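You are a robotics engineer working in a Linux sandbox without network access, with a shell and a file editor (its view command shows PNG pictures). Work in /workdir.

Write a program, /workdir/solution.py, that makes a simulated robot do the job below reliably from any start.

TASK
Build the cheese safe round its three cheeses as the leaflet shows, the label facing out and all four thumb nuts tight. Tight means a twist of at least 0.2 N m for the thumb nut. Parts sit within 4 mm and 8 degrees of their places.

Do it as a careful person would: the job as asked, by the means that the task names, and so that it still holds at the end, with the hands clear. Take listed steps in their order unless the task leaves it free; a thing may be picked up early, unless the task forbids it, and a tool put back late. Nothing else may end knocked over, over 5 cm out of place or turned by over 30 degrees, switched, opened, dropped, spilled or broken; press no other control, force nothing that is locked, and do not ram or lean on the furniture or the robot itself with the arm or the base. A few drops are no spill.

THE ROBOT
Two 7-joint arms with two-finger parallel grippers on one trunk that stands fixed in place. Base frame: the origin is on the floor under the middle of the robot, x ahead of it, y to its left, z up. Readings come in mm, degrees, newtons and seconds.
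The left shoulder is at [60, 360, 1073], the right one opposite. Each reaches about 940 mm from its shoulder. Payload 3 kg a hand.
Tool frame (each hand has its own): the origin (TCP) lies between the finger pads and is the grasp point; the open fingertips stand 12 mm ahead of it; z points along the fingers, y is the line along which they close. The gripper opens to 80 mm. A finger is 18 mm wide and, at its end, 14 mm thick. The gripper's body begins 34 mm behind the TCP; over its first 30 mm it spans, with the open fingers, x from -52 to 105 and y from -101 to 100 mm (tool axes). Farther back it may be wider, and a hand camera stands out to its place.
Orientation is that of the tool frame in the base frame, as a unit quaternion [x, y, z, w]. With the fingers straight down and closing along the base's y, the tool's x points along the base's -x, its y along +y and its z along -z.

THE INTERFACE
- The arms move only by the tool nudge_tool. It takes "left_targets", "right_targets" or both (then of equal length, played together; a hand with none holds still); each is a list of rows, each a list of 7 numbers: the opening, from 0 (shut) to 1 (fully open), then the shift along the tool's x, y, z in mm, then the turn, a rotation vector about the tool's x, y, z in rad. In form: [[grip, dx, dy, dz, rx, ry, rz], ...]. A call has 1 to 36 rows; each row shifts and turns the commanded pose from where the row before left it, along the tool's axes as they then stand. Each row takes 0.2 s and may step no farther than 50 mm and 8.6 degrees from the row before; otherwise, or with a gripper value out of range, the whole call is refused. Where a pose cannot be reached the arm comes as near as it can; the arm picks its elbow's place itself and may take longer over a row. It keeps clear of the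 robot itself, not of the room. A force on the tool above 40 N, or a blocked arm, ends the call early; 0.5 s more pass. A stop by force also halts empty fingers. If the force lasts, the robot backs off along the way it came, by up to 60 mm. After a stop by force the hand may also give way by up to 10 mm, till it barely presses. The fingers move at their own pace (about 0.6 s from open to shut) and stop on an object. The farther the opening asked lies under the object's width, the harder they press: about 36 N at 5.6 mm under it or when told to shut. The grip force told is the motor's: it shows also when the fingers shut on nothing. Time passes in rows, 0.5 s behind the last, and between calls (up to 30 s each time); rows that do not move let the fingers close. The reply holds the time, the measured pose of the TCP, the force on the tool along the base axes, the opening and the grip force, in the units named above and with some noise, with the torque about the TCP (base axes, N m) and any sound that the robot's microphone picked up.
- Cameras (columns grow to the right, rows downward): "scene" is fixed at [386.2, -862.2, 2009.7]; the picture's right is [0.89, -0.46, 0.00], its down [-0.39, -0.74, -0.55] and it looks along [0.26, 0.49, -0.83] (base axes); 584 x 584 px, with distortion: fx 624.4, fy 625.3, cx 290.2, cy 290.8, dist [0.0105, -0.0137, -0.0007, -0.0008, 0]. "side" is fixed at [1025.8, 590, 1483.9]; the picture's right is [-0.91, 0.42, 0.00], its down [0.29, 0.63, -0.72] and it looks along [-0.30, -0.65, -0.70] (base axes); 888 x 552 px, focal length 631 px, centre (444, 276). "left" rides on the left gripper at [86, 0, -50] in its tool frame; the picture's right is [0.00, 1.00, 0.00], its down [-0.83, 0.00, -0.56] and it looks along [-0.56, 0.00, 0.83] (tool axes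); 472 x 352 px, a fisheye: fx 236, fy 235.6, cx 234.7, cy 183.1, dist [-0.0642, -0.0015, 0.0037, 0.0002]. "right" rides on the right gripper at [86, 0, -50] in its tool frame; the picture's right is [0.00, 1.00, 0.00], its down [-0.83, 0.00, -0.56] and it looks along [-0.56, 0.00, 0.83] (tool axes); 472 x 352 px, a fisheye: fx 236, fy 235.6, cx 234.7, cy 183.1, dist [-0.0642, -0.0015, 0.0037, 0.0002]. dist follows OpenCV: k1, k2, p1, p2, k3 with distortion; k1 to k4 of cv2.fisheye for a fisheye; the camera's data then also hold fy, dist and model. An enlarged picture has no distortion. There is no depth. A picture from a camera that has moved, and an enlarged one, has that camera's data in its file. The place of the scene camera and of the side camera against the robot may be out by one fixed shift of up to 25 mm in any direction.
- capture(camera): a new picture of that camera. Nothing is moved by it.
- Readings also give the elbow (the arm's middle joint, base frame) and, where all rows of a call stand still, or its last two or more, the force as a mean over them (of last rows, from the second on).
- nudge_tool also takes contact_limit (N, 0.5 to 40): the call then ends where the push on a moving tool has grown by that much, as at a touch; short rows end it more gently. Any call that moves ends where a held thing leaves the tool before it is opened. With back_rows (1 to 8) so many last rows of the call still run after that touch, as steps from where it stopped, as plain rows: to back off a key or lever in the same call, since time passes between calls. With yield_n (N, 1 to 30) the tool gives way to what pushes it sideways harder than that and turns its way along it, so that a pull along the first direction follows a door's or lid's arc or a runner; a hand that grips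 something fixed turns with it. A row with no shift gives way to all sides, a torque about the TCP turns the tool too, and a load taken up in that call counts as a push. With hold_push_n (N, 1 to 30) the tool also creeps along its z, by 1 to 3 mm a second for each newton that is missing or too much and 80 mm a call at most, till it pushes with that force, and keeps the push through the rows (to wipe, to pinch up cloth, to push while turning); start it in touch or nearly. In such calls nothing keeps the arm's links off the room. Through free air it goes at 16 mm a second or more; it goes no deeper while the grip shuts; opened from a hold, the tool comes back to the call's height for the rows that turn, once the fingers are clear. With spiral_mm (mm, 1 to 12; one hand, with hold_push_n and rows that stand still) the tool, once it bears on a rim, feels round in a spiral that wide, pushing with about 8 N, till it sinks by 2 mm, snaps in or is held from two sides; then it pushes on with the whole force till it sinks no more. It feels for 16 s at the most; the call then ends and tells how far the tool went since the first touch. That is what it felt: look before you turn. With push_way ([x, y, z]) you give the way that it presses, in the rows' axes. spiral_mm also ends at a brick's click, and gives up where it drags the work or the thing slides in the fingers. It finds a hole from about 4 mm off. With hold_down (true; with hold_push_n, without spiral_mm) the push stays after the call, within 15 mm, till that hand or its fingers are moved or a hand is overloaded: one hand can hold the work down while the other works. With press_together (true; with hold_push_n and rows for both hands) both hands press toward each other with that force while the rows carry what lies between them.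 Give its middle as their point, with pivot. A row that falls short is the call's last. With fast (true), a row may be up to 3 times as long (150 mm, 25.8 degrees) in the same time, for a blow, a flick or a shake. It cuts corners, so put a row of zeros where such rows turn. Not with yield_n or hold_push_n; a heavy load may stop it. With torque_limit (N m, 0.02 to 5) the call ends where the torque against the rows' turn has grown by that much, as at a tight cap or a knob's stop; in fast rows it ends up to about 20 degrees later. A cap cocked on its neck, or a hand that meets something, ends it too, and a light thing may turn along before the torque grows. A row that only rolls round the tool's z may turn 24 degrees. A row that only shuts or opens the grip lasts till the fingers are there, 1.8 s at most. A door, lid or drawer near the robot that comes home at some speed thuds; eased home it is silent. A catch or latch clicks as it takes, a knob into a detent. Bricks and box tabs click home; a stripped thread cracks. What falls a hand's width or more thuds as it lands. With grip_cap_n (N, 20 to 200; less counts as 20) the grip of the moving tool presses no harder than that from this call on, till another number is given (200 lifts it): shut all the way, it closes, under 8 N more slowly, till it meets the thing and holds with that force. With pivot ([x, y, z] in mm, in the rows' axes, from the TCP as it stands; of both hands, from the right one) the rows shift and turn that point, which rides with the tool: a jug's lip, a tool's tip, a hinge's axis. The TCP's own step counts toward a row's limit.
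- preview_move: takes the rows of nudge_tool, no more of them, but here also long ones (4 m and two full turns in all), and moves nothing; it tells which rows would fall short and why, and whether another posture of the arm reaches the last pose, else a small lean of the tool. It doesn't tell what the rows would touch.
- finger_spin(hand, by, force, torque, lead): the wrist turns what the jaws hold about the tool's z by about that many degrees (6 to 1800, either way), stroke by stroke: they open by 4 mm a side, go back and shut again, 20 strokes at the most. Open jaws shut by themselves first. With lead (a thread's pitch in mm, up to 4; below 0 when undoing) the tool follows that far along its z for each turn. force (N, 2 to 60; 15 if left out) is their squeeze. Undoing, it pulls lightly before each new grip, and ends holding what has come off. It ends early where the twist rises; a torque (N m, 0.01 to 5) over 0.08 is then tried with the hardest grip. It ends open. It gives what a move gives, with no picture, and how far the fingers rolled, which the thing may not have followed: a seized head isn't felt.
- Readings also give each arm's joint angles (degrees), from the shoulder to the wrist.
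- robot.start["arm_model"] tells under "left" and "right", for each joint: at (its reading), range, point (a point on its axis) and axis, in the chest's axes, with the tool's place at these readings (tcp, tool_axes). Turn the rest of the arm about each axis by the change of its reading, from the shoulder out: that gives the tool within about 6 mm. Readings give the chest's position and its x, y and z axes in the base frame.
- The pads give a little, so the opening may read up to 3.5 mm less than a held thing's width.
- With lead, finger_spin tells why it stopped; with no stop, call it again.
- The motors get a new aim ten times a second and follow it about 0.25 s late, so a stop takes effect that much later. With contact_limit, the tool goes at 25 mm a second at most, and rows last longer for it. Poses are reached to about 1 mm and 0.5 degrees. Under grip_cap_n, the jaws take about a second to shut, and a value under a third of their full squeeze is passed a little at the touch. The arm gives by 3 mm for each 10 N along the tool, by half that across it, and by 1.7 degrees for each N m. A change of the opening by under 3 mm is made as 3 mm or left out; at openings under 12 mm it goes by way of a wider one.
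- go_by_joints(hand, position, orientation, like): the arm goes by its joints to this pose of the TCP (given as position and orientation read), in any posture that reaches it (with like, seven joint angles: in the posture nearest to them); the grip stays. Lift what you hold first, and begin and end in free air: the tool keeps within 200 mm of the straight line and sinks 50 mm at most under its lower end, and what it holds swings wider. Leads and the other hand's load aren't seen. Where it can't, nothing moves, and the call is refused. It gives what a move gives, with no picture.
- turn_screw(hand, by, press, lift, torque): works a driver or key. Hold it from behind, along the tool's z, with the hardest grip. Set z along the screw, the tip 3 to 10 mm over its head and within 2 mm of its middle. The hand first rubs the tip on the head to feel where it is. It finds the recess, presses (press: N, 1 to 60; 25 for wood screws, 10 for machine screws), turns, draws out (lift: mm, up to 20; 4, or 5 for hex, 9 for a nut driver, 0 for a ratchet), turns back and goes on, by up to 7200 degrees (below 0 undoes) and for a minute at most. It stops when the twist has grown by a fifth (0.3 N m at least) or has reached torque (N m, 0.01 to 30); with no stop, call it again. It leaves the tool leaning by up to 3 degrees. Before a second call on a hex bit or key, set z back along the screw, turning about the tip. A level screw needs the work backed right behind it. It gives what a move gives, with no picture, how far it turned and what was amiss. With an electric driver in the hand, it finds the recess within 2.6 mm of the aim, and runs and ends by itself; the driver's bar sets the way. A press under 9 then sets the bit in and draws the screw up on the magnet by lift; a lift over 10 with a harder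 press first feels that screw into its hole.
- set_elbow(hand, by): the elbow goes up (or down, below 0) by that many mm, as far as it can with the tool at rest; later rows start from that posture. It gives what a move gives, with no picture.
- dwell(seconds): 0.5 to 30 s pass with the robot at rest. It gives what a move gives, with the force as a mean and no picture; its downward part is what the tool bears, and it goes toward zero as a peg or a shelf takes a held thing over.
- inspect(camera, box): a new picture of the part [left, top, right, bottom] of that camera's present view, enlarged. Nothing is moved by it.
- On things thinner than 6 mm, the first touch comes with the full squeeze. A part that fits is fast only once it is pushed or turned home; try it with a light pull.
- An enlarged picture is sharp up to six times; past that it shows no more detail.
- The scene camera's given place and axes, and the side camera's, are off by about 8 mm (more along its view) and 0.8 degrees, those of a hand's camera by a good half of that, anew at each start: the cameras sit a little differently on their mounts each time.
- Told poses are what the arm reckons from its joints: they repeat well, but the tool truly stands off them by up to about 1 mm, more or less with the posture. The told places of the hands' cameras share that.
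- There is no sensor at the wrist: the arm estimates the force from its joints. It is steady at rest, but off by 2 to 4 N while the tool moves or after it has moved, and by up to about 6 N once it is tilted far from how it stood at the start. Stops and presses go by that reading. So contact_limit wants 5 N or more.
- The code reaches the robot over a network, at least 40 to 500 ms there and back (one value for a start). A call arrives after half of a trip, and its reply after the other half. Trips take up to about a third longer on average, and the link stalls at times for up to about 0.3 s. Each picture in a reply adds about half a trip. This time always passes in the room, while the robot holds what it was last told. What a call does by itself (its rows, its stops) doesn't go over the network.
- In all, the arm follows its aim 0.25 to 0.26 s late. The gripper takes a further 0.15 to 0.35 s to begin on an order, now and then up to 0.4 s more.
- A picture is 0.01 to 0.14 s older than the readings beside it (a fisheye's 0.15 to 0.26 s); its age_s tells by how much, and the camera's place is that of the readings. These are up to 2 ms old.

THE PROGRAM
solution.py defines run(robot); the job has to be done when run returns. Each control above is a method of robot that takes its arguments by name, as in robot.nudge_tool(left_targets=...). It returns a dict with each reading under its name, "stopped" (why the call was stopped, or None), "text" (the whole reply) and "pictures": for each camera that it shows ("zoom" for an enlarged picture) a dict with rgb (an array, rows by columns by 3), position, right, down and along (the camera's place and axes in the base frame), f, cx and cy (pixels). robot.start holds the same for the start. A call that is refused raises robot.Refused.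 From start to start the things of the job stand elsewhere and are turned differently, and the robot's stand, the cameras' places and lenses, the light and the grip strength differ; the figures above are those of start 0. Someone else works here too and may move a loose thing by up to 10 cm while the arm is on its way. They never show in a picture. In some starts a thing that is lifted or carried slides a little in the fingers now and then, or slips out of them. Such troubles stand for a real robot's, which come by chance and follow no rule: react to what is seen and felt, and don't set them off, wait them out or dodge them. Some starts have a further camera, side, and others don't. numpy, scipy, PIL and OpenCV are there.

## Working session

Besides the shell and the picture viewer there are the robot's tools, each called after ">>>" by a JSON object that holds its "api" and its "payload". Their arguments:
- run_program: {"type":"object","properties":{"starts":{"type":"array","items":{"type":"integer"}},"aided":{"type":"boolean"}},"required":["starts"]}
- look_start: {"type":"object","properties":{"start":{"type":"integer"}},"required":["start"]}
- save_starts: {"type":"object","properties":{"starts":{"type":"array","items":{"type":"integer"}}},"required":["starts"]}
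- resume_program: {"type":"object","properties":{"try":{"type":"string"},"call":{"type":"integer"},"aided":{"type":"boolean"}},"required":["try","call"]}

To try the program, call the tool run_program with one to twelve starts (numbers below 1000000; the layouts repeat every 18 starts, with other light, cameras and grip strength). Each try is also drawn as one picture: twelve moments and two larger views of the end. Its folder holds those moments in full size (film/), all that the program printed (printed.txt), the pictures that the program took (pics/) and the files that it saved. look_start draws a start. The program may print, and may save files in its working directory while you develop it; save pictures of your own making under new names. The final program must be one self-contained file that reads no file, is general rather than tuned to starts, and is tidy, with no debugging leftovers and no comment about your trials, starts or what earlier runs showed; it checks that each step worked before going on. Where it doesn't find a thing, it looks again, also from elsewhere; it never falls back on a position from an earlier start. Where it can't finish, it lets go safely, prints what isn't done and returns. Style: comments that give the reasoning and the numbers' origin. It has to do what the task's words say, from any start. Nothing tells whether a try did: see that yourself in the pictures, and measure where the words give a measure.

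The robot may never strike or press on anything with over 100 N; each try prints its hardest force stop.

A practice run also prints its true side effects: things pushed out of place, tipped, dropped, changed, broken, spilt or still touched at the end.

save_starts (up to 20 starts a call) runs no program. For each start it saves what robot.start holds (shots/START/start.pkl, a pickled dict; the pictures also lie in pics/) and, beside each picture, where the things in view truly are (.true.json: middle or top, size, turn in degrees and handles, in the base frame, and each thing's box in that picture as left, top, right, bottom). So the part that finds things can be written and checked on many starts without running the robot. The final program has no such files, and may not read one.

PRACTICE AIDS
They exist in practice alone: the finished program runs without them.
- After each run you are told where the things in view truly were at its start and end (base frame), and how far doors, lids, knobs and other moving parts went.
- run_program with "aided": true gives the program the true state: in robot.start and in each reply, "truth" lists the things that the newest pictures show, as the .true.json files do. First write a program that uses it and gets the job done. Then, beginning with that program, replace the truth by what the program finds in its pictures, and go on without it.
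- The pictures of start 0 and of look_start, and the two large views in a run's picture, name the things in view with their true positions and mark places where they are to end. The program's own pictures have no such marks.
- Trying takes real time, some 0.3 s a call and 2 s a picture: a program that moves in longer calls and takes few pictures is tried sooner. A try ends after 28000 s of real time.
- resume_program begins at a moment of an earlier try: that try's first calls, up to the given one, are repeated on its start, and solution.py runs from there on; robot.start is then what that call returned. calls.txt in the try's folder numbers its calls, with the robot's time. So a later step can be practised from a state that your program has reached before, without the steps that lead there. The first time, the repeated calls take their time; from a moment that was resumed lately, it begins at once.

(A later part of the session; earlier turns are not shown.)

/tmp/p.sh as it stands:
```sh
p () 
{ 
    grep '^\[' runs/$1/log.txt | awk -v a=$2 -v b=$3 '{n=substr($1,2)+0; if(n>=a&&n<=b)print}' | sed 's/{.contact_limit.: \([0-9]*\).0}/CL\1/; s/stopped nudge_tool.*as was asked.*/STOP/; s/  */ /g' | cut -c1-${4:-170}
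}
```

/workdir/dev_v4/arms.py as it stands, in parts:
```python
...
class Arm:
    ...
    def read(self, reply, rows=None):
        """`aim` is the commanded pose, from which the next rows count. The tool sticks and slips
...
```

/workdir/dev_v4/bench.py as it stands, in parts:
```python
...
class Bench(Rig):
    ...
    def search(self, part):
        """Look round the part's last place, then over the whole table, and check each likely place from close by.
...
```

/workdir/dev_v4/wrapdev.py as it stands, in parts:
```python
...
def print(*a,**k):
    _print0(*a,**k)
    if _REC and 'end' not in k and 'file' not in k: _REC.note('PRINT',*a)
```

```bash
cd /workdir; source /tmp/p.sh; p 019_start50 245 335 190 | grep -v "make_out wide"
```

```text
[245 436] play r8 [ 714.8 -270.1 938.9 205.18 0.34 -0.07] w19.0 g0.1 F[-0.7 0.3 0.3] M[-0.11 0.05 0.09] 
[247 440] play r10 [ 740. -205.4 909.8 270. -0.24 -0.08] w19.0 g0.0 F[-2.3 -0.7 0.9] M[ 0. -0.03 -0.08] 
[248 440] fit long panel sup 0.76 d [-5.38 -0.67 0.88 0.09 -0.01 -0.2 ] at [ 739.25 -154.66 750.85 -90.23 0.05]
[249 441] play r1 [ 739.4 -200. 890.2 269.35 0.08 0.08] w19.0 g0.1 F[-0.9 1. 0.9] M[ 0.03 0.01 -0.06] 
[250 443] play r6 [ 739.3 -199.9 866.4 269.92 0.08 0.08] w19.0 g0.0 F[-0.8 -0.7 0.9] M[ 0.1 -0.05 0.12] CL7 
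[251 444] play r1 [ 739.4 -200. 866.5 269.92 0.08 0.08] w6.5 g26.5 F[-0.9 -0.8 1.2] M[ 0.12 -0.04 0.18] 
[252 445] play l1 [740. -85. 863.2 89.96 -44.79 -0.11] w19.4 g0.0 F[ 1.9 0.2 -1.9] M[-0.15 0.09 -0.08] 
[253 446] play l2 [740.2 -53.1 895.1 90.03 -44.82 0.27] w19.4 g0.0 F[ 0. -0.2 -2.4] M[-0.07 -0.18 -0.06] 
[255 452] play r24 [ 783.2 -518.6 1036.3 266.19 -0. -0. ] w6.5 g25.7 F[-1. 0.4 0.1] M[-0.11 -0.11 0.03] l14 [ 640.3 470. 1020.2 180. 0.23 -0.34] w19.4 g0.0 F[ 1.2 -0.5 -0.4] M[ 0.21 0.13 -0.
[255 452] INJECT lean long panel 1
[256 453] play r1 [ 783.6 -518.6 1035.9 266.19 0.03 3.89] w6.5 g26.0 F[-2.4 -1.5 -1.1] M[ 0.14 -0.19 0.06] 
[257 455] play r3 [ 783.4 -519.1 1036. 266.11 0.03 3.89] w30.3 g0.0 F[-2.3 -1.4 -0.4] M[ 0.16 -0.2 0.05] thud
[257 455] PRINT Starting the step again: the held thing left the tool (injected).
[258 456] play l2 [ 640.4 469.8 1020.1 180. 0.23 -0.34] w19.4 g0.0 F[-0.7 0. -1.4] M[ 0.14 -0.09 -0.03] r2 [ 783.4 -519.1 1036. 266.19 0.11 3.98] w30.3 g0.0 F[-2.3 -1.5 -0.5] M[ 0.16 -0.2 0.
[259 457] play r1 [ 783.4 -519.1 1036. 266.11 0.03 3.89] w19.4 g0.1 F[-2.2 -1.4 -0.5] M[ 0.15 -0.18 0.06] 
[260 460] play r10 [ 783. -518.9 1080.9 266.11 0.03 3.89] w19.4 g0.0 F[-1.3 0.6 -3.7] M[-0.06 -0.01 0.04] CL12 
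[261 462] play r8 [ 794.6 -502.8 1089.5 316.06 0.26 -0.02] w79.6 g0.0 F[ 0.1 -0.5 -0.1] M[0.05 0.13 0.06] 
[263 466] play r14 [ 749.5 -503.5 1089.7 215.89 0.11 -0.04] w79.6 g0.1 F[2. 0.3 0. ] M[-0.06 0.38 0.02] 
[265 470] play r14 [ 768.4 -428.4 1070.2 116.15 -0.1 -0.06] w79.6 g0.2 F[-0.8 -1.5 0.6] M[ 0.14 -0.06 0.07] 
[267 479] play r2 [ 740.1 -433.4 1091.4 115.58 -0.19 -0.12] w79.6 g0.1 F[-1.1 -0.4 0.1] M[ 0.03 -0.04 0.1 ] 
[269 482] play r14 [ 721.2 -507.9 1050.5 215.75 0.04 -0.25] w79.6 g0.0 F[-1.7 0.4 0.8] M[-0.19 -0.04 0.1 ] 
[271 486] play r15 [ 797.5 -512.7 1070.2 315.48 -0.15 0.06] w79.6 g0.1 F[0.7 0.6 0.7] M[-0.25 0.16 0.08] 
[272 486] make_out close long panel sup 0.71 middle [ 763.66 -478.32 801.83] yaw 89 tilt 10 up [-0. -0.18 0.98]
[273 500] play r31 [ 746. -433. 898. 89.07 -0.4 -10.38] w18.4 g0.0 F[-0.3 0.2 0.3] M[-0.08 0.13 0.07] 
[274 500] fit long panel sup 0.71 d [-10.71 0.5 -0.1 0.1 0.04 0.21] at [ 775.42 -467.89 741.31 -90.45 10.53]
[275 502] play r2 [ 746.8 -421.9 898.2 89.71 -0.46 -10.38] w18.4 g0.1 F[-0.3 0.1 -0.3] M[-0.02 0.15 0.03] 
[276 502] fit long panel sup 0.79 d [-0.24 0.15 -0.05 0.21 0.03 0.12] at [ 775.58 -467.65 741.29 -90.33 10.73]
[277 503] play r1 [ 749.9 -423. 879.9 89.68 0.03 -10.71] w18.4 g0.1 F[-0.4 -0.5 -0.6] M[-0.1 0.08 0.17] 
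[278 505] play r7 [ 754.8 -421.8 853.7 89.68 0.03 -10.71] w18.4 g0.0 F[-0.6 -0.7 1.3] M[-0.01 0.07 0.06] CL7 
[279 506] play r1 [ 754.9 -421.7 853.9 89.68 0.11 -10.79] w6.5 g26.0 F[-0.6 -0.7 2. ] M[-0.12 0.08 -0.01] 
[280 508] play r8 [ 754.8 -421.2 885.6 89.68 0.11 -10.63] w6.5 g26.1 F[-2. 0.6 -0.5] M[-0.06 -0.09 -0.07] CL10 
[282 520] play r47 [ 783. -519. 1035.2 265.86 0.31 0.34] w6.5 g26.3 F[-2.2 0.2 -1.7] M[-0.04 -0.24 -0.01] 
[283 520] fit long panel right sup 0.65 d [-0. 0.25 0. 0.03 0. -0.06] at [ -46.06 0.25 114.45 0.37 -0.04 -179.95]
[283 520] endface foot 17.349999999999948 [ 0. 0. -0.5 0. -5.41 -0. ] at [-0.54 0.25 -0.92 -0.03 -5.65 0.06]
[284 520] fit base sup 0.79 d [-0.94 -0.62 -0.08 -0.15 -0.05 0.1 ] at [ 671.32 -464.49 739.92 -93.85 0.16]
[285 520] fit post top sup 0.99 d [ 0.78 0.2 0.07 -0. -0. 2.71] at [ 734.63 -563.19 884. 88.86 0. ]
[286 520] fit post top sup 1.00 d [ 0.63 0.05 0.04 -0. -0. -0.92] at [ 746.91 -374.41 883.97 175.23 0. ]
[287 523] play r5 [ 737.1 -519.3 1004.7 266.52 2.27 -0.09] w6.5 g25.9 F[-1.3 0.7 0.2] M[-0.1 0.04 0.16] 
[288 525] play r7 [ 737.4 -519.4 996.3 266.35 2.27 -0.09] w6.5 g25.9 F[-0.2 0.8 1.3] M[-0.14 0.02 0.07] CL6 
[289 525] moved 0.10
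[290 526] play r2 [ 737.2 -519.4 995.6 266.35 3.32 0.02] w6.5 g25.8 F[-0.1 0.3 0.7] M[0.05 0.1 0.05] CL6 
[291 528] play r5 [ 738.4 -515.8 991.6 266.42 5.19 0.16] w6.5 g25.9 F[-0.7 1.1 1.1] M[0.09 0.12 0. ] CL6 
[292 528] moved 0.10
[293 530] play r7 [ 737.5 -515.5 982.4 266.43 5.51 0.01] w6.5 g25.5 F[-0.2 0. 1.5] M[-0.02 0.15 -0.04] CL6 
[294 530] moved 0.10
[295 534] STOP
[295 534] play r22 [ 737.2 -518.4 934.5 266.26 5.1 0.25] w6.5 g25.5 F[ 0.6 0.2 -1.9] M[-0.34 0.14 -0.02] CL7 
[296 534] play r1 [ 737.2 -518.5 937.5 266.26 5.1 0.25] w6.5 g26.2 F[-0.4 0.1 -1.3] M[-0.16 0.09 -0.01] 
[297 536] STOP
[297 536] play r13 [ 737.5 -519.3 921.6 266.1 4.86 0.17] w6.5 g25.9 F[ 0.8 -4.2 0. ] M[0.17 0.07 0.08] CL7 
[298 537] play r1 [ 737.8 -518.3 922.5 266.26 5.18 0.17] w6.5 g25.5 F[ 1.6 -3.3 -3.5] M[-0.08 -0.01 0.12] 
[299 538] STOP
[299 538] play r11 [ 737.9 -518.7 920.7 266.26 5.1 0.25] w6.5 g25.7 F[ 1.5 -3.2 -1.1] M[-0.04 -0.03 0.18] CL7 
[300 539] play r1 [ 738. -518.1 921.5 266.26 5.51 0.18] w6.5 g26.0 F[ 1.9 -3.2 -4. ] M[ 0.08 -0.06 0.07] 
[300 539] PRINT Starting the step again: the long panel sticks on its way down.
[301 540] play l2 [ 640.6 469.6 1020.1 180. 0.23 -0.34] w19.4 g0.0 F[ 0.4 -0.3 -2.4] M[ 0.09 -0.13 -0.04] r2 [ 738. -518. 921.6 266.42 5.51 0.17] w6.5 g26.4 F[ 1.8 -3.3 -3.9] M[ 0.07 -0.06 0
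[302 546] play r24 [ 737.5 -515.8 1035. 266.34 5.6 0.1 ] w6.5 g26.4 F[-0.3 -1.5 -2.2] M[ 0.15 0.09 -0.02] CL12 
[303 547] play r3 [ 783.7 -516.3 1034.9 266.34 5.6 0.1 ] w6.5 g25.8 F[-1.1 0. 0.7] M[ 0.05 -0.05 0.1 ] 
[304 547] fit long panel right sup 0.69 d [-0. 0. 0. -0.01 -0. 0.08] at [ -56.64 0.16 109.09 8.86 0.02 -179.68]
[304 547] endface foot 18.449999999999946 [-0. 0. -1. 0. -1.71 -0. ] at [-0.52 0.3 -1.94 0.01 -7.36 0.12]
[305 547] fit base sup 0.81 d [-0.65 0.78 0.24 -0.12 -0.05 0.48] at [ 672.14 -463.89 740.24 -93.38 0.13]
[306 547] fit post top sup 0.99 d [ 0.46 -0.03 -0.13 -0.01 -0. 3.63] at [ 736.48 -562.39 884.1 90.25 0.01]
[307 547] fit post top sup 0.00 d [0. 0. 0. 0. 0. 0.] at [ 747.62 -373.18 884.24 176.62 0. ]
[307 547] PRINT Starting the step again: a post's top can't be made out.
[308 550] play l2 [ 640.4 469.6 1020.2 180. 0.23 -0.34] w19.4 g0.1 F[ 0.2 -1.2 -1.9] M[ 0.16 -0.15 -0.03] r2 [ 783.5 -516.6 1034.8 266.34 5.6 0.1 ] w6.5 g26.3 F[-1.1 -0.1 0.7] M[ 0.03 -0.03 
[309 552] play r10 [ 707.5 -498.9 1070.8 315.33 -0.26 0.02] w6.5 g26.8 F[-0.3 0.1 -1.4] M[-0.08 0.06 -0.03] 
[311 557] play r16 [ 630.8 -492.9 1070.4 215.53 -0.03 -0.11] w6.5 g26.3 F[0.4 0.6 0.1] M[0.02 0.13 0.06] 
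[313 561] play r16 [ 651. -418.5 1069.7 115.48 -0. 0. ] w6.5 g25.8 F[-0.3 0. 1. ] M[-0.09 0.19 0.04] 
[315 568] play r3 [ 651. -418.8 1013.3 115.07 0.1 0.06] w6.5 g25.8 F[-0.4 0. -0.9] M[ 0.03 -0.02 0.1 ] 
[317 572] play r16 [ 632.2 -493.3 1013. 215.17 0.1 0.33] w6.5 g26.5 F[-1.5 1. 0.3] M[-0.17 0.01 0.07] 
[319 577] play r16 [ 707.9 -498.8 1013.5 315.33 -0.26 0.02] w6.5 g25.6 F[-0.1 -0.4 -0.5] M[ 0.05 0.06 -0.04] 
[320 577] make_out close base sup 0.87 middle [ 672.94 -463.69 823.41] yaw -93 tilt 0 up [ 0. -0. 1.]
[321 584] play r10 [ 784.8 -516. 1033.7 266.97 7.37 0.44] w6.5 g25.9 F[-0.2 -1.9 -2.1] M[0.08 0.19 0.03] 
[322 584] fit long panel right sup 0.85 d [-0. 0.02 -0. -0.02 0. 0.07] at [ -59.87 0.14 106.36 11.53 -0.06 -179.46]
[322 584] endface foot 18.299999999999947 [-0. 0. 0.1 0. 0.24 0. ] at [-0.53 0.23 -1.83 -0.04 -7.11 0.18]
[323 584] fit base sup 0.76 d [-0.15 -0.9 0.18 0.06 -0.07 -0.08] at [ 671.86 -463.73 740.18 -93.51 0.1 ]
[324 584] fit post top sup 1.00 d [ 0.78 -0.36 -0.1 -0.01 -0. 3.7 ] at [ 736.32 -562.09 884.08 90.19 0.01]
[325 584] fit post top sup 0.00 d [-0. 0. 0. 0. 0. 0.] at [ 747.56 -373.2 884.18 176.49 0. ]
[325 584] PRINT Starting the step again: a post's top can't be made out.
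[326 586] play l2 [ 640.3 469.7 1020.2 180. 0.23 -0.34] w19.4 g0.1 F[-0.2 0. -2. ] M[ 0.11 -0.13 0.03] r2 [ 784.7 -516. 1033.6 266.97 7.37 0.44] w6.5 g26.2 F[-0.3 -2. -2. ] M[0.1 0.16 0.04] 
[327 587] play r2 [ 784.4 -517.1 1033.7 266.51 7.22 -0.02] w6.5 g26.3 F[-0.2 -1.7 -1.7] M[0.09 0.17 0.04] 
[328 587] fit long panel right sup 0.84 d [-0. 0.01 -0. 0.03 0. -0.03] at [ -59.41 0.16 106.71 11.15 -0.07 -179.49]
[328 587] endface foot 18.299999999999947 [-0. 0. -0.4 0. 0.07 -0. ] at [-0.53 0.23 -2.23 -0.05 -7.04 0.18]
[329 587] fit base sup 0.74 d [ 0.13 0.02 -0.13 -0.01 -0.09 0.06] at [ 671.87 -463.85 739.87 -93.45 0.09]
[330 587] fit post top sup 1.00 d [ 0.72 -0.34 -0.13 -0.01 -0. 3.68] at [ 736.4 -562.19 883.74 90.22 0.01]
[331 587] fit post top sup 0.00 d [-0. 0. 0. 0. 0. 0.] at [ 747.46 -373.24 883.87 176.55 0. ]
[331 587] PRINT Starting the step again: a post's top can't be made out.
[332 590] play l2 [ 640.3 469.8 1020.2 180. 0.23 -0.34] w19.4 g0.0 F[ 0.2 -0.3 -1.8] M[ 0.16 -0.09 0.01] r2 [ 784.4 -517.1 1033.7 266.51 7.22 -0.02] w6.5 g26.2 F[-0.3 -1.8 -1.7] M[0.08 0.14 
[333 591] play r2 [ 784.2 -516.3 1032.8 266.51 7.22 -0.02] w6.5 g26.2 F[-0.3 -2.1 -1.1] M[0.21 0.21 0. ] 
[334 591] fit long panel right sup 0.84 d [-0. -0.02 -0. 0.03 0. -0.04] at [ -59.28 0.14 106.39 11.04 -0.12 -179.46]
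[334 591] endface foot 18.299999999999947 [-0. 0. 0. 0. -0. -0.] at [-0.53 0.18 -2.23 -0.08 -7.04 0.22]
[335 591] fit base sup 0.77 d [-0.14 0.02 0.1 0.02 -0.01 -0.04] at [ 671.9 -463.71 740.1 -93.49 0.02]
```

```bash
cd /workdir; python3 - <<'E'
import glob,re
for d in sorted(glob.glob('runs/01[4-9]_start*')):
    L=open(d+'/log.txt').read().split('\n')
    for i,l in enumerate(L):
        m=re.search(r'endface foot (\S+) \[.*\] at \[(.*)\]',l)
        if m:
            v=[float(x) for x in m.group(2).split()]
            if abs(v[4])>1.8 or abs(v[2])>3:
                nxt=[x for x in L[i+1:i+40]]
                end=next((x for x in nxt if 'PRINT' in x or '=====' in x or 'endface' in x),'')
                stops=sum('as much as was asked' in x for x in nxt[:nxt.index(end)]) if end else -1
                print(d[5:],l.split(']')[0],'x %.1f sink %.1f swing %.1f'%(v[0],v[2],v[4]),'stops',stops,end.split('] ')[1][:70] if end else '')
E
```

```text
016_start18 [676 1245 x 0.1 sink -6.1 swing 3.9 stops 0   endface foot 16.74999999999995 [ 0.    0.   13.2   0.   -9.51  0.  
016_start18 [685 1254 x 1.1 sink 7.2 swing -5.6 stops 1   endface foot 16.74999999999995 [ 0.    0.    0.4  -0.   -0.05  0.  
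016_start18 [693 1263 x 1.1 sink 7.6 swing -5.7 stops 1   endface foot 16.74999999999995 [ 0.  0.  0.  0. -0.  0.
016_start18 [701 1271 x 1.1 sink 7.6 swing -5.7 stops 1   endface foot 16.74999999999995 [ 0. -0. -0. -0. -0. -0.
016_start18 [709 1280 x 1.1 sink 7.6 swing -5.7 stops 1   endface foot 16.74999999999995 [ 0.  0. -0. -0. -0. -0.
016_start18 [717 1288 x 1.1 sink 7.6 swing -5.7 stops 1   endface foot 16.74999999999995 [ 0.  0. -0. -0. -0.  0.
016_start18 [725 1297 x 1.1 sink 7.6 swing -5.7 stops 1   endface foot 16.79999999999995 [ 0.    0.   -0.   -0.   -0.08 -0.  
016_start18 [733 1305 x 1.1 sink 7.6 swing -5.7 stops 1 PRINT Starting the step again: the short panel doesn't find its groove
016_start18 [742 1315 x 1.1 sink 7.6 swing -5.7 stops 1   endface foot 16.84999999999995 [-0.    0.   -0.1  -0.   -0.07  0.  
016_start18 [750 1324 x 1.1 sink 7.5 swing -5.8 stops 1   endface foot 16.94999999999995 [-0.    0.   -1.5   0.    0.06 -0.  
016_start18 [758 1332 x 1.1 sink 6.0 swing -5.7 stops 1   endface foot 17.04999999999995 [-0.    0.    1.5   0.   -0.39  0.  
016_start18 [766 1341 x 1.0 sink 7.5 swing -6.1 stops 1   endface foot 16.99999999999995 [-0.    0.    0.1   0.    0.07  0.  
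016_start18 [774 1349 x 1.0 sink 7.7 swing -6.1 stops 1   endface foot 17.09999999999995 [-0.    0.   -0.1   0.   -0.15 -0.  
016_start18 [782 1358 x 1.0 sink 7.5 swing -6.2 stops 1   endface foot 17.09999999999995 [-0.    0.    0.1   0.   -0.01  0.  
016_start18 [790 1366 x 1.0 sink 7.7 swing -6.2 stops 1   endface foot 17.09999999999995 [-0.  0. -0. -0.  0.  0.
016_start18 [798 1375 x 1.0 sink 7.7 swing -6.2 stops 1 PRINT Starting the step again: the short panel doesn't find its groove
016_start18 [807 1384 x 1.0 sink 7.7 swing -6.5 stops 1   endface foot 17.24999999999995 [-0.  0.  0.  0. -0.  0.
016_start18 [815 1393 x 1.0 sink 7.7 swing -6.5 stops 1   endface foot 17.24999999999995 [-0.  0.  0.  0. -0. -0.
016_start18 [823 1401 x 1.0 sink 7.7 swing -6.5 stops 1   endface foot 17.24999999999995 [-0.  0.  0.  0.  0. -0.
016_start18 [831 1410 x 1.0 sink 7.7 swing -6.5 stops 1   endface foot 17.24999999999995 [-0.  0.  0. -0.  0.  0.
016_start18 [839 1418 x 1.0 sink 7.7 swing -6.5 stops 1   endface foot 17.24999999999995 [-0.    0.    0.1  -0.   -0.01  0.  
016_start18 [847 1426 x 1.0 sink 7.8 swing -6.5 stops 1   endface foot 17.299999999999947 [-0.    0.   -0.1  -0.   -0.06 -0.  
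016_start18 [855 1435 x 1.0 sink 7.7 swing -6.5 stops 1   endface foot 17.349999999999948 [-0.    0.    0.    0.   -0.08 -0.  
016_start18 [863 1443 x 0.9 sink 7.7 swing -6.6 stops 1 PRINT Starting the step again: the short panel doesn't find its groove
016_start18 [872 1452 x 0.9 sink 7.7 swing -6.6 stops 1   endface foot 17.349999999999948 [-0.  0.  0.  0. -0. -0.
016_start18 [880 1461 x 0.9 sink 7.7 swing -6.6 stops 1   endface foot 17.349999999999948 [-0.  0.  0.  0.  0.  0.
016_start18 [888 1470 x 0.9 sink 7.7 swing -6.6 stops 1   endface foot 17.349999999999948 [-0.  0.  0.  0.  0.  0.
016_start18 [896 1478 x 0.9 sink 7.7 swing -6.6 stops 1   endface foot 17.39999999999995 [-0.    0.    0.   -0.   -0.08  0.  
016_start18 [904 1487 x 0.9 sink 7.7 swing -6.7 stops 1   endface foot 17.39999999999995 [-0.  0.  0.  0.  0.  0.
016_start18 [912 1496 x 0.9 sink 7.7 swing -6.7 stops 1   endface foot 17.44999999999995 [-0.    0.    0.    0.   -0.08  0.  
016_start18 [920 1504 x 0.9 sink 7.7 swing -6.8 stops 1   endface foot 17.44999999999995 [-0.  0.  0. -0. -0.  0.
016_start18 [928 1512 x 0.9 sink 7.7 swing -6.8 stops 1 PRINT Starting the step again: the short panel doesn't find its groove
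016_start18 [937 1522 x 0.9 sink 7.8 swing -6.8 stops 1   endface foot 17.49999999999995 [-0.    0.   -0.1   0.   -0.07 -0.  
016_start18 [945 1531 x 0.9 sink 7.7 swing -6.9 stops 1   endface foot 17.49999999999995 [-0.    0.    0.1  -0.   -0.02  0.  
016_start18 [953 1539 x 0.9 sink 7.8 swing -6.9 stops 1   endface foot 17.49999999999995 [-0.  0.  0. -0.  0.  0.
016_start18 [961 1548 x 0.9 sink 7.8 swing -6.9 stops 1   endface foot 17.549999999999947 [-0.    0.    0.    0.   -0.08 -0.  
016_start18 [969 1556 x 0.9 sink 7.8 swing -7.0 stops 1   endface foot 17.549999999999947 [-0.  0.  0.  0. -0.  0.
016_start18 [977 1565 x 0.9 sink 7.8 swing -7.0 stops 1   endface foot 17.599999999999948 [-0.    0.   -0.1  -0.   -0.07  0.  
016_start18 [985 1574 x 0.9 sink 7.7 swing -7.0 stops 1   endface foot 17.599999999999948 [-0.  0.  0. -0.  0. -0.
016_start18 [993 1582 x 0.9 sink 7.7 swing -7.0 stops 1 PRINT Starting the step again: the short panel doesn't find its groove
016_start18 [1002 1592 x 0.9 sink 7.5 swing -7.1 stops 1   endface foot 17.64999999999995 [-0.  0.  0.  0. -0.  0.
016_start18 [1010 1600 x 0.9 sink 7.5 swing -7.1 stops 1   endface foot 17.64999999999995 [-0.  0.  0. -0. -0. -0.
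016_start18 [1018 1608 x 0.9 sink 7.5 swing -7.1 stops 1   endface foot 17.64999999999995 [-0.    0.    0.1  -0.   -0.02 -0.  
016_start18 [1026 1617 x 0.9 sink 7.7 swing -7.1 stops 1   endface foot 17.699999999999946 [-0.    0.   -0.1  -0.   -0.07 -0.  
016_start18 [1034 1625 x 0.9 sink 7.5 swing -7.2 stops 1   endface foot 17.699999999999946 [-0.  0.  0. -0. -0.  0.
016_start18 [1042 1634 x 0.9 sink 7.5 swing -7.2 stops 1   endface foot 17.699999999999946 [-0.  0.  0. -0. -0. -0.
016_start18 [1050 1642 x 0.9 sink 7.5 swing -7.2 stops 1   endface foot 17.749999999999947 [-0.    0.    0.   -0.   -0.08 -0.  
016_start18 [1058 1650 x 0.8 sink 7.5 swing -7.2 stops 1 PRINT Starting the step again: the short panel doesn't find its groove
016_start18 [1067 1660 x 0.8 sink 7.5 swing -7.2 stops 1   endface foot 17.799999999999947 [-0.    0.    0.   -0.   -0.08  0.  
016_start18 [1075 1669 x 0.8 sink 7.5 swing -7.3 stops 1   endface foot 17.799999999999947 [-0.  0.  0. -0. -0.  0.
016_start18 [1083 1677 x 0.8 sink 7.5 swing -7.3 stops 1   endface foot 17.89999999999995 [-0.    0.    0.1   0.   -0.18  0.  
016_start18 [1091 1686 x 0.8 sink 7.7 swing -7.5 stops 1   endface foot 17.849999999999948 [-0.    0.    0.    0.    0.08  0.  
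016_start18 [1099 1695 x 0.8 sink 7.7 swing -7.4 stops 1   endface foot 17.849999999999948 [-0.    0.   -0.1  -0.    0.02  0.  
016_start18 [1107 1703 x 0.8 sink 7.5 swing -7.4 stops 1   endface foot 17.849999999999948 [-0.    0.    0.1   0.   -0.01  0.  
016_start18 [1115 1712 x 0.8 sink 7.7 swing -7.4 stops 1   endface foot 17.849999999999948 [-0.  0.  0.  0.  0.  0.
016_start18 [1123 1721 x 0.8 sink 7.7 swing -7.4 stops 1 PRINT Starting the step again: the short panel doesn't find its groove
016_start18 [1132 1730 x 0.8 sink 7.7 swing -7.4 stops 1   endface foot 17.89999999999995 [-0.    0.    0.   -0.   -0.08 -0.  
016_start18 [1140 1738 x 0.8 sink 7.7 swing -7.5 stops 1   endface foot 17.89999999999995 [-0.  0.  0. -0.  0. -0.
016_start18 [1148 1746 x 0.8 sink 7.7 swing -7.5 stops 1   endface foot 17.949999999999946 [-0.    0.   -0.1  -0.   -0.06 -0.  
016_start18 [1156 1755 x 0.8 sink 7.5 swing -7.6 stops 1   endface foot 17.949999999999946 [-0.  0.  0.  0. -0. -0.
016_start18 [1164 1764 x 0.8 sink 7.5 swing -7.6 stops 1   endface foot 17.949999999999946 [-0.    0.    0.1  -0.   -0.02  0.  
016_start18 [1172 1773 x 0.8 sink 7.7 swing -7.6 stops 1   endface foot 18.049999999999947 [-0.    0.    0.    0.   -0.16 -0.  
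016_start18 [1180 1781 x 0.8 sink 7.7 swing -7.8 stops 1   endface foot 18.049999999999947 [-0.  0.  0. -0.  0.  0.
016_start18 [1188 1790 x 0.8 sink 7.7 swing -7.7 stops 1 PRINT Starting the step again: the short panel doesn't find its groove
016_start18 [1197 1800 x 0.8 sink 7.7 swing -7.8 stops 1   endface foot 18.049999999999947 [-0.    0.    0.    0.    0.08  0.  
016_start18 [1205 1809 x 0.8 sink 7.7 swing -7.8 stops 1   endface foot 18.049999999999947 [-0.  0.  0.  0.  0. -0.
016_start18 [1213 1817 x 0.8 sink 7.7 swing -7.7 stops 1   endface foot 18.099999999999945 [-0.    0.    0.    0.   -0.08 -0.  
016_start18 [1221 1826 x 0.8 sink 7.7 swing -7.8 stops 1   endface foot 18.099999999999945 [-0.  0.  0. -0.  0. -0.
016_start18 [1229 1834 x 0.8 sink 7.7 swing -7.8 stops 1   endface foot 18.099999999999945 [-0.    0.    0.1   0.   -0.01 -0.  
016_start18 [1237 1843 x 0.8 sink 7.8 swing -7.8 stops 1   endface foot 18.099999999999945 [-0.  0.  0.  0.  0. -0.
016_start18 [1245 1851 x 0.7 sink 7.8 swing -7.8 stops 1   endface foot 18.099999999999945 [-0.    0.   -0.1   0.    0.02 -0.  
016_start18 [1253 1860 x 0.7 sink 7.7 swing -7.8 stops 1 PRINT Starting the step again: the short panel doesn't find its groove
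019_start50 [283 520 x -0.5 sink -0.9 swing -5.7 stops 3 PRINT Starting the step again: the long panel sticks on its way down.
019_start50 [304 547 x -0.5 sink -1.9 swing -7.4 stops 0 PRINT Starting the step again: a post's top can't be made out.
019_start50 [322 584 x -0.5 sink -1.8 swing -7.1 stops 0 PRINT Starting the step again: a post's top can't be made out.
019_start50 [328 587 x -0.5 sink -2.2 swing -7.0 stops 0 PRINT Starting the step again: a post's top can't be made out.
019_start50 [334 591 x -0.5 sink -2.2 swing -7.0 stops 0 PRINT Starting the step again: a post's top can't be made out.
019_start50 [352 626 x -0.5 sink -1.6 swing -6.9 stops 0 PRINT Starting the step again: a post's top can't be made out.
019_start50 [358 630 x -0.5 sink -1.5 swing -6.9 stops 0 PRINT Starting the step again: a post's top can't be made out.
```

```bash
cd /workdir; wc -l dev/{geo,shapes,vision,finder,arms,routes,bench,builder}.py; cat dev/finder.py
```

```text
    89 dev/geo.py
   277 dev/shapes.py
   400 dev/vision.py
   271 dev/finder.py
   208 dev/arms.py
   161 dev/routes.py
   425 dev/bench.py
   922 dev/builder.py
  2753 total


# ----------------------------------------------------------------------------
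# Finding parts whose places are not known
# ----------------------------------------------------------------------------

# Tone and its spread for each material, measured against the table's tone in
# the same camera, which cancels that camera's colour cast and brightness.
COLOURS = {
    "table": ((0.0, 0.0, 0.0), (0.07, 0.07, 0.9)),
    "wood": ((0.35, -0.19, -0.03), (0.07, 0.1, 0.4)),
    "pale wood": ((0.27, -0.07, 0.36), (0.08, 0.09, 0.4)),
    "cream": ((0.14, 0.11, 0.47), (0.08, 0.08, 0.35)),
    "blue": ((-0.15, 0.31, 0.0), (0.13, 0.15, 0.5)),
    "brass": ((0.32, -0.85, 0.0), (0.2, 0.4, 0.9)),
    "white": ((0.12, 0.19, 0.62), (0.09, 0.1, 0.3)),
    "grey": ((0.11, 0.21, -0.05), (0.07, 0.08, 0.3)),
    "orange": ((0.45, -0.36, 0.26), (0.09, 0.11, 0.3)),
    "dark": ((0.11, 0.24, -0.6), (0.08, 0.1, 0.35)),
}


def tone(rgb):
    """Red against green, blue against green, and green, as logarithms."""
    red, green, blue = np.moveaxis(np.log(rgb + 4), -1, 0)
    return np.stack([red - green, blue - green, green], -1)


def learn_table_tone(view):
    """The table's tone is the commonest one where the table lies in the picture."""
    seen = apply(inverse(view.eye()), lattice((*TABLE_AREA[0], TABLE), (*TABLE_AREA[1], TABLE), 12))
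    tones = tone(view.colours(to_pixels(view.lens, seen[view.shows(seen)])[None])[0])
    alike = np.linalg.norm(tones[:, None, :2] - tones[None, ::10, :2], axis=2) < 0.04
    view.camera.table_tone = np.median(tones[alike[:, alike.sum(0).argmax()]], 0)


def likeness(view, rgb, colour):
    middle, width = COLOURS[colour]
    # In a bright picture the colour's red may lie beyond what the sensor can show.
    red, blue, green = view.camera.table_tone + middle
    expected = tone(np.minimum(np.exp(green + np.array([red, 0, blue])) - 4, 245))
    return np.exp(-0.5 * (((tone(rgb) - expected) / width) ** 2).sum(-1))


class Overhead:
    """All views laid onto one level plane. What lies in that plane agrees
    between them; what lies above or below it smears."""

    def __init__(self, views, height, low, high, pitch, colour):
        xs, ys = np.arange(low[0], high[0], pitch), np.arange(low[1], high[1], pitch)
        self.grid = np.stack(np.meshgrid(xs, ys, height, indexing="ij"), -1)[:, :, 0]
        size = self.grid.shape[:2]
        total, self.colour, self.edges = np.full(size, 1e-9), np.zeros(size), np.zeros((8, *size))
        for view in views:
            seen = apply(inverse(view.eye()), self.grid.reshape(-1, 3))
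            pixels = to_pixels(view.lens, seen).reshape(*size, 2)
            distance = np.linalg.norm(seen, axis=1).reshape(size)
            # Near and steep views count most.
            weight = view.usable(pixels) * (seen[:, 2].reshape(size) > 5) * (view.eye()[2, 3] - height) / distance ** 4
            weight *= view.lens["f"] * 1e6
            if weight.max() <= 0:
                continue
            rgb = view.colours(pixels)
            shades = cv2.GaussianBlur(np.log(rgb + 15), (0, 0), 0.7)
            by_x, by_y = np.gradient(shades, axis=(0, 1))
            for k, angle in enumerate(np.arange(8) * np.pi / 8):
                across = np.linalg.norm(by_x * np.cos(angle) + by_y * np.sin(angle), axis=2)
                along = np.linalg.norm(by_y * np.cos(angle) - by_x * np.sin(angle), axis=2)
                strength = np.maximum(across - along, 0)
                self.edges[k] += weight * cv2.dilate(strength / (strength + 0.06), np.ones((2, 2)))
            self.colour += weight * np.sqrt(likeness(view, rgb, colour))
            total += weight
        self.colour, self.edges = (self.colour / total) ** 2, self.edges / total


def top_face(shape, attitude):
    """Height, inner points, rim points and rim headings of the face that a part shows from above."""
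    height = shape.top + attitude[2, 3] if tilt_of(attitude) < 1 else apply(attitude, shape.hull)[:, 2].max()
    if shape.is_round:
        headings = np.arange(24) * np.pi / 12
        rim = shape.high[0] * np.column_stack([np.cos(headings), np.sin(headings)])
        return height, np.vstack([0.7 * rim, 0.35 * rim[::2]]), rim, headings
    points, directions = shape.seen_from(1000 * attitude[2, :3])
    points, directions = apply(attitude, points), directions @ attitude[:3, :3].T
    inner = apply(attitude, skin_of(grown(shape.boxes, -2.0), spacing=4.0))
    inner = inner[np.abs(inner[:, 2] + 2 - height) < 0.5, :2]
    inner = inner[np.linalg.norm(inner, axis=1) >= shape.bore]
    level = np.flatnonzero((np.abs(points[:, 2] - height) < 0.5) & (np.abs(directions[:, 2]) < 0.1))
    level = level[::1 + len(level) // 120]
    headings = np.arctan2(directions[level, 1], directions[level, 0]) + np.pi / 2
    return height, inner[np.linspace(0, len(inner) - 1, 41).astype(int)], points[level, :2], headings


def candidates(views, shape, low, high, count, attitude=np.eye(4)):
    """Likely poses within an area, with their scores, best first: the part's colour inside
    its top face, edges along that face's rim, and other colours round it and in its bore."""
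    height, inner, rim, headings = top_face(shape, attitude)
    half = np.abs(rim).max(0)
    radius, pitch = np.linalg.norm(half), 3.0 if half.min() > 30 else 2.0
    ring = along_edges(rectangle(*(half + 7), 0), half.sum() / 8)[0][:, :2]
    border = int((radius + 12) / pitch) + 1
    plane = Overhead(views, TABLE + height, np.subtract(low, border * pitch), np.add(high, border * pitch),
                     pitch, shape.colour)
    width = plane.colour.shape[1]
    colour, edges = plane.colour.ravel(), plane.edges.reshape(8, -1)
    core = 2 * int(half.min() / pitch) + 1
    cells = np.argwhere(cv2.blur(plane.colour, (core, core))[border:-border, border:-border] > 0.15) + border
    cells = cells @ (width, 1)
    yaws = [0.0] if shape.is_round else np.arange(0, shape.period, min(np.degrees(2 * pitch / radius), 10))
    hollow = 1 - colour[cells] if shape.bore else 1.0

    def at(points, yaw, among):
        return among[:, None] + np.rint(points @ turn("z", yaw)[:2, :2].T / pitch).astype(int) @ (width, 1)

    scores = np.zeros((len(yaws), len(cells)))
    for row, yaw in zip(scores, yaws):
        filled = hollow * colour[at(inner, yaw, cells)].mean(1) * (1 - 0.8 * colour[at(ring, yaw, cells)].mean(1))
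        best = np.argsort(-filled)[:1500]
        bins = np.rint((headings + np.radians(yaw)) * 8 / np.pi).astype(int) % 8
        row[best] = filled[best] * edges[bins, at(rim, yaw, cells[best])].mean(1) ** 2
    found, places = [], plane.grid.reshape(-1, 3)[cells, :2]
    while len(found) < count and scores.size and scores.max() > 0.003:
        row, column = np.unravel_index(scores.argmax(), scores.shape)
        pose = placed(*places[column], TABLE, yaws[row])
        found.append((pose @ attitude, scores[row, column]))
        scores[:, (np.abs((places - places[column]) @ pose[:2, :2]) < 0.8 * half + 8).all(1)] = 0
    return found


def nearest_turn(pose, yaw, period):
    """The same placing of a part that repeats every `period` degrees, turned as near to `yaw` as it can be."""
    return pose @ turn("z", period * round(wrap(yaw - yaw_of(pose)) / period))


def sighting(view, part):
    """The edges of a board in the view of a camera that may sit far off its told place."""
    best, best_support = None, 0.72
    # A camera that sits higher or lower sees the board smaller or larger.
    for lift in (0, -6, 6, -12, 12, -18, 18):
        for pose, _ in candidates([view], part.shape, part.place[:2] - 50, part.place[:2] + 50, 1, shift(z=lift)):
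            seen = Part(part.kind, nearest_turn(pose, yaw_of(part.pose), 180))
            found = fit([view], {seen: UNBOUND}, reach=6, widths=FROM_AFAR)[seen]
            if found > best_support:
                best, best_support = traces_of([view], [seen], [], 0.6)[0], found
                best.part = part
        if best_support > 0.86:
            break
    return best


def calibrate(traces):
    """Find how the cameras sit on the hands from sightings of the base and the
    roof. Returns the sightings that agree with each other."""
    traces = list(traces)
    while traces:
        priors = {t.part: (t.part.pose, STANDING) for t in traces}
        for window in (300, 30, 3):
            for trace in traces:
                trace.window = window
            solve(traces, priors, calibrate=True)
        worst = max(traces, key=lambda t: np.linalg.norm(t.view.error[:3, 3]))
        if np.linalg.norm(worst.view.error[:3, 3]) < 1.0:    # the arm itself errs by up to 1 mm
            break
        traces.remove(worst)
    return traces


def best_views(part, views, count=3):
    """The views that show the part largest."""
    def size(view):
        seen = apply(view.seen_pose(part), part.shape.skin[::5])
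        return (view.shows(seen) * view.lens["f"] ** 0.5 / np.linalg.norm(seen, axis=1) ** 2).sum()
    return sorted(views, key=size)[-count:]


def overlaps(part, others):
    """Does it take up room that others have? The box round a turned body has empty corners, 0.3 radii deep;
    the lie of a part that has toppled or is propped up is known to about 4 mm. The base is solid only under its recess."""
    shape = part.shape
    depth = 1 + 0.3 * shape.high[0] if shape.is_round else 4.0 if tilt_of(part.pose) > 3 else 2.5
    for other in others:
        for points, inset in (other.shape.skin, 0), (other.shape.core, 3):
            solid = points[points[:, 2] < FLOOR - 2] if other.kind == "base" else points
            points = apply(inverse(part.pose) @ other.pose, solid)
            if other.kind != "stand" and nearest_box(points, shape.bulk, 1.0) < inset - depth:
                return True
    return False


def ground_at(place, others):
    """The height of the highest flat thing at a place."""
    heights = [TABLE]
    for other in others:
        spot = apply(inverse(other.pose), place)[:2]
        heights += [other.place[2] + (STAND_FLOOR if other.kind == "stand" else high[2])
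                    for low, high in other.shape.boxes if ((low[:2] < spot) & (spot < high[:2])).all()]
    return max(heights)


def make_out(guess, views, others, cargo):
    """Fit a part in each way in which it may rest about there: level, or propped up by something. Returns
    the best fit and its support. A loose fit finds edges more easily, so it has to be better by a margin.
    The cargo is what is built on the part and hides some of it."""
    shape, yaw, ground = guess.shape, yaw_of(guess.pose), ground_at(guess.middle, others)
    if shape.is_round:
        level = [np.eye(4), turn("x", 180)]
        propped = [np.eye(4)] + [turn("z", heading) @ turn("x", 100) for heading in range(0, 360, 30)]
    else:
        # A post's grooves and a short panel's length are easily mistaken by a quarter turn.
        quarters = 4 if shape.bore else 2 if guess.has_fallen and guess.kind == "short panel" else 1
        level = [turn("z", 90 * quarter) @ turn("x", 90 * guess.has_fallen) for quarter in range(quarters)]
        propped = [turn(axis, degrees) @ lie for lie in level[:2] for axis in "xy" for degrees in (-20, -8, 8, 20)]
    # Over the base, a part may also have dropped into its seat or be caught on the rods.
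    seats = TABLE + np.array([FLOOR, EAVES, ROD_TOP - 6, ROD_TOP]) if max(ground, guess.place[2]) > TABLE + 15 else []
    if guess.kind in PANELS and not guess.has_fallen:   # it can't stand on anything high
        ground, seats = min(ground, TABLE + DECK), []
    fits = []
    for attitudes, heights, sigma, margin in ((level, {TABLE, ground, *seats}, STANDING, 0),
                                              (propped, {TABLE, ground}, PROPPED, 0.08)):
        for attitude, height in product(attitudes, heights):
            part = Part(guess.kind, placed(*guess.middle[:2], height, yaw) @ shape.resting(attitude), shape=shape)
            hiding = others + [Part(each.kind, part.pose @ each.seat) for each in cargo]
            support = fit(views, {part: sigma}, hiding, 8 if shape.is_round else 14, FROM_AFAR)[part]
            if apply(part.pose, shape.hull)[:, 2].min() > TABLE - 6 and not overlaps(part, others):
                fits.append((part, support - margin))
    return max(fits, key=lambda found: found[1], default=(guess, 0.0))


def likely_places(part, views, area, others, cargo):
    """Where a missing part may be, standing or toppled, likeliest first."""
    kind = part.kind
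    ways = [(SHAPES[kind], np.eye(4))]
    if kind in TOPPLED:
        ways.append((TOPPLED[kind], TOPPLED[kind].resting(turn("x", 90))))
    heights = {0, 16, 16 * min(round((part.place[2] - TABLE) / 16), 10)}    # no higher than the rods
    found = [(Part(kind, pose, shape=shape), score) for (shape, attitude), height in product(ways, heights)
             for pose, score in candidates(views, shape, *area, 7, raised(attitude, height))]
    if not part.has_fallen:     # right below, in its slot or seat, it hardly stands out
        found.append((Part(kind, placed(*part.place, yaw_of(part.pose))), 0.2))
    tried = [other for other in others if other.kind == kind]
    for guess, _ in sorted(found, key=lambda pair: -pair[1])[:24]:
        if not any(np.linalg.norm((guess.middle - other.middle)[:2]) < 10 and guess.has_fallen == other.has_fallen
                   for other in tried):
            tried.append(guess)
            guess, support = make_out(guess, best_views(guess, views), others, cargo)
            if support > 0.4:
                yield guess


def bluntness(views, panel):
    """A panel's two lower corners are cut off by 3 mm: right in them, the colour isn't that of the wood farther in."""
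    changes = []
    for view, end in product(views, (-1, 1)):
        pose = view.seen_pose(panel)
        face = 3 * np.sign(inverse(pose)[1, 3])
        pair = apply(pose, [(end * (panel.shape.high[0] - inward), face, inward) for inward in (0.8, 4)])
        if view.shows(pair).all():
            corner, wood = np.log(view.colours(to_pixels(view.lens, pair)[None])[0] + 15)
            changes.append(np.linalg.norm(corner - wood))
    return np.mean(changes or [0.5])


def oriented(found, last, views):
    """The outline doesn't tell a part's front, so it counts as having turned as little as can be since its
    last pose. A panel that lies has its foot at the blunter corners, a post at the end nearer to where that was."""
    if found.shape is not TOPPLED.get(found.kind):
        return nearest_turn(found.pose, yaw_of(last), found.shape.period)
    ends = found.pose, found.pose @ shift(z=found.shape.high[2]) @ turn("y", 180)
    if found.kind in PANELS:
        return max(ends, key=lambda end: bluntness(views, Part(found.kind, end)))
    return min(ends, key=lambda end: gap(end, last)[0])
```

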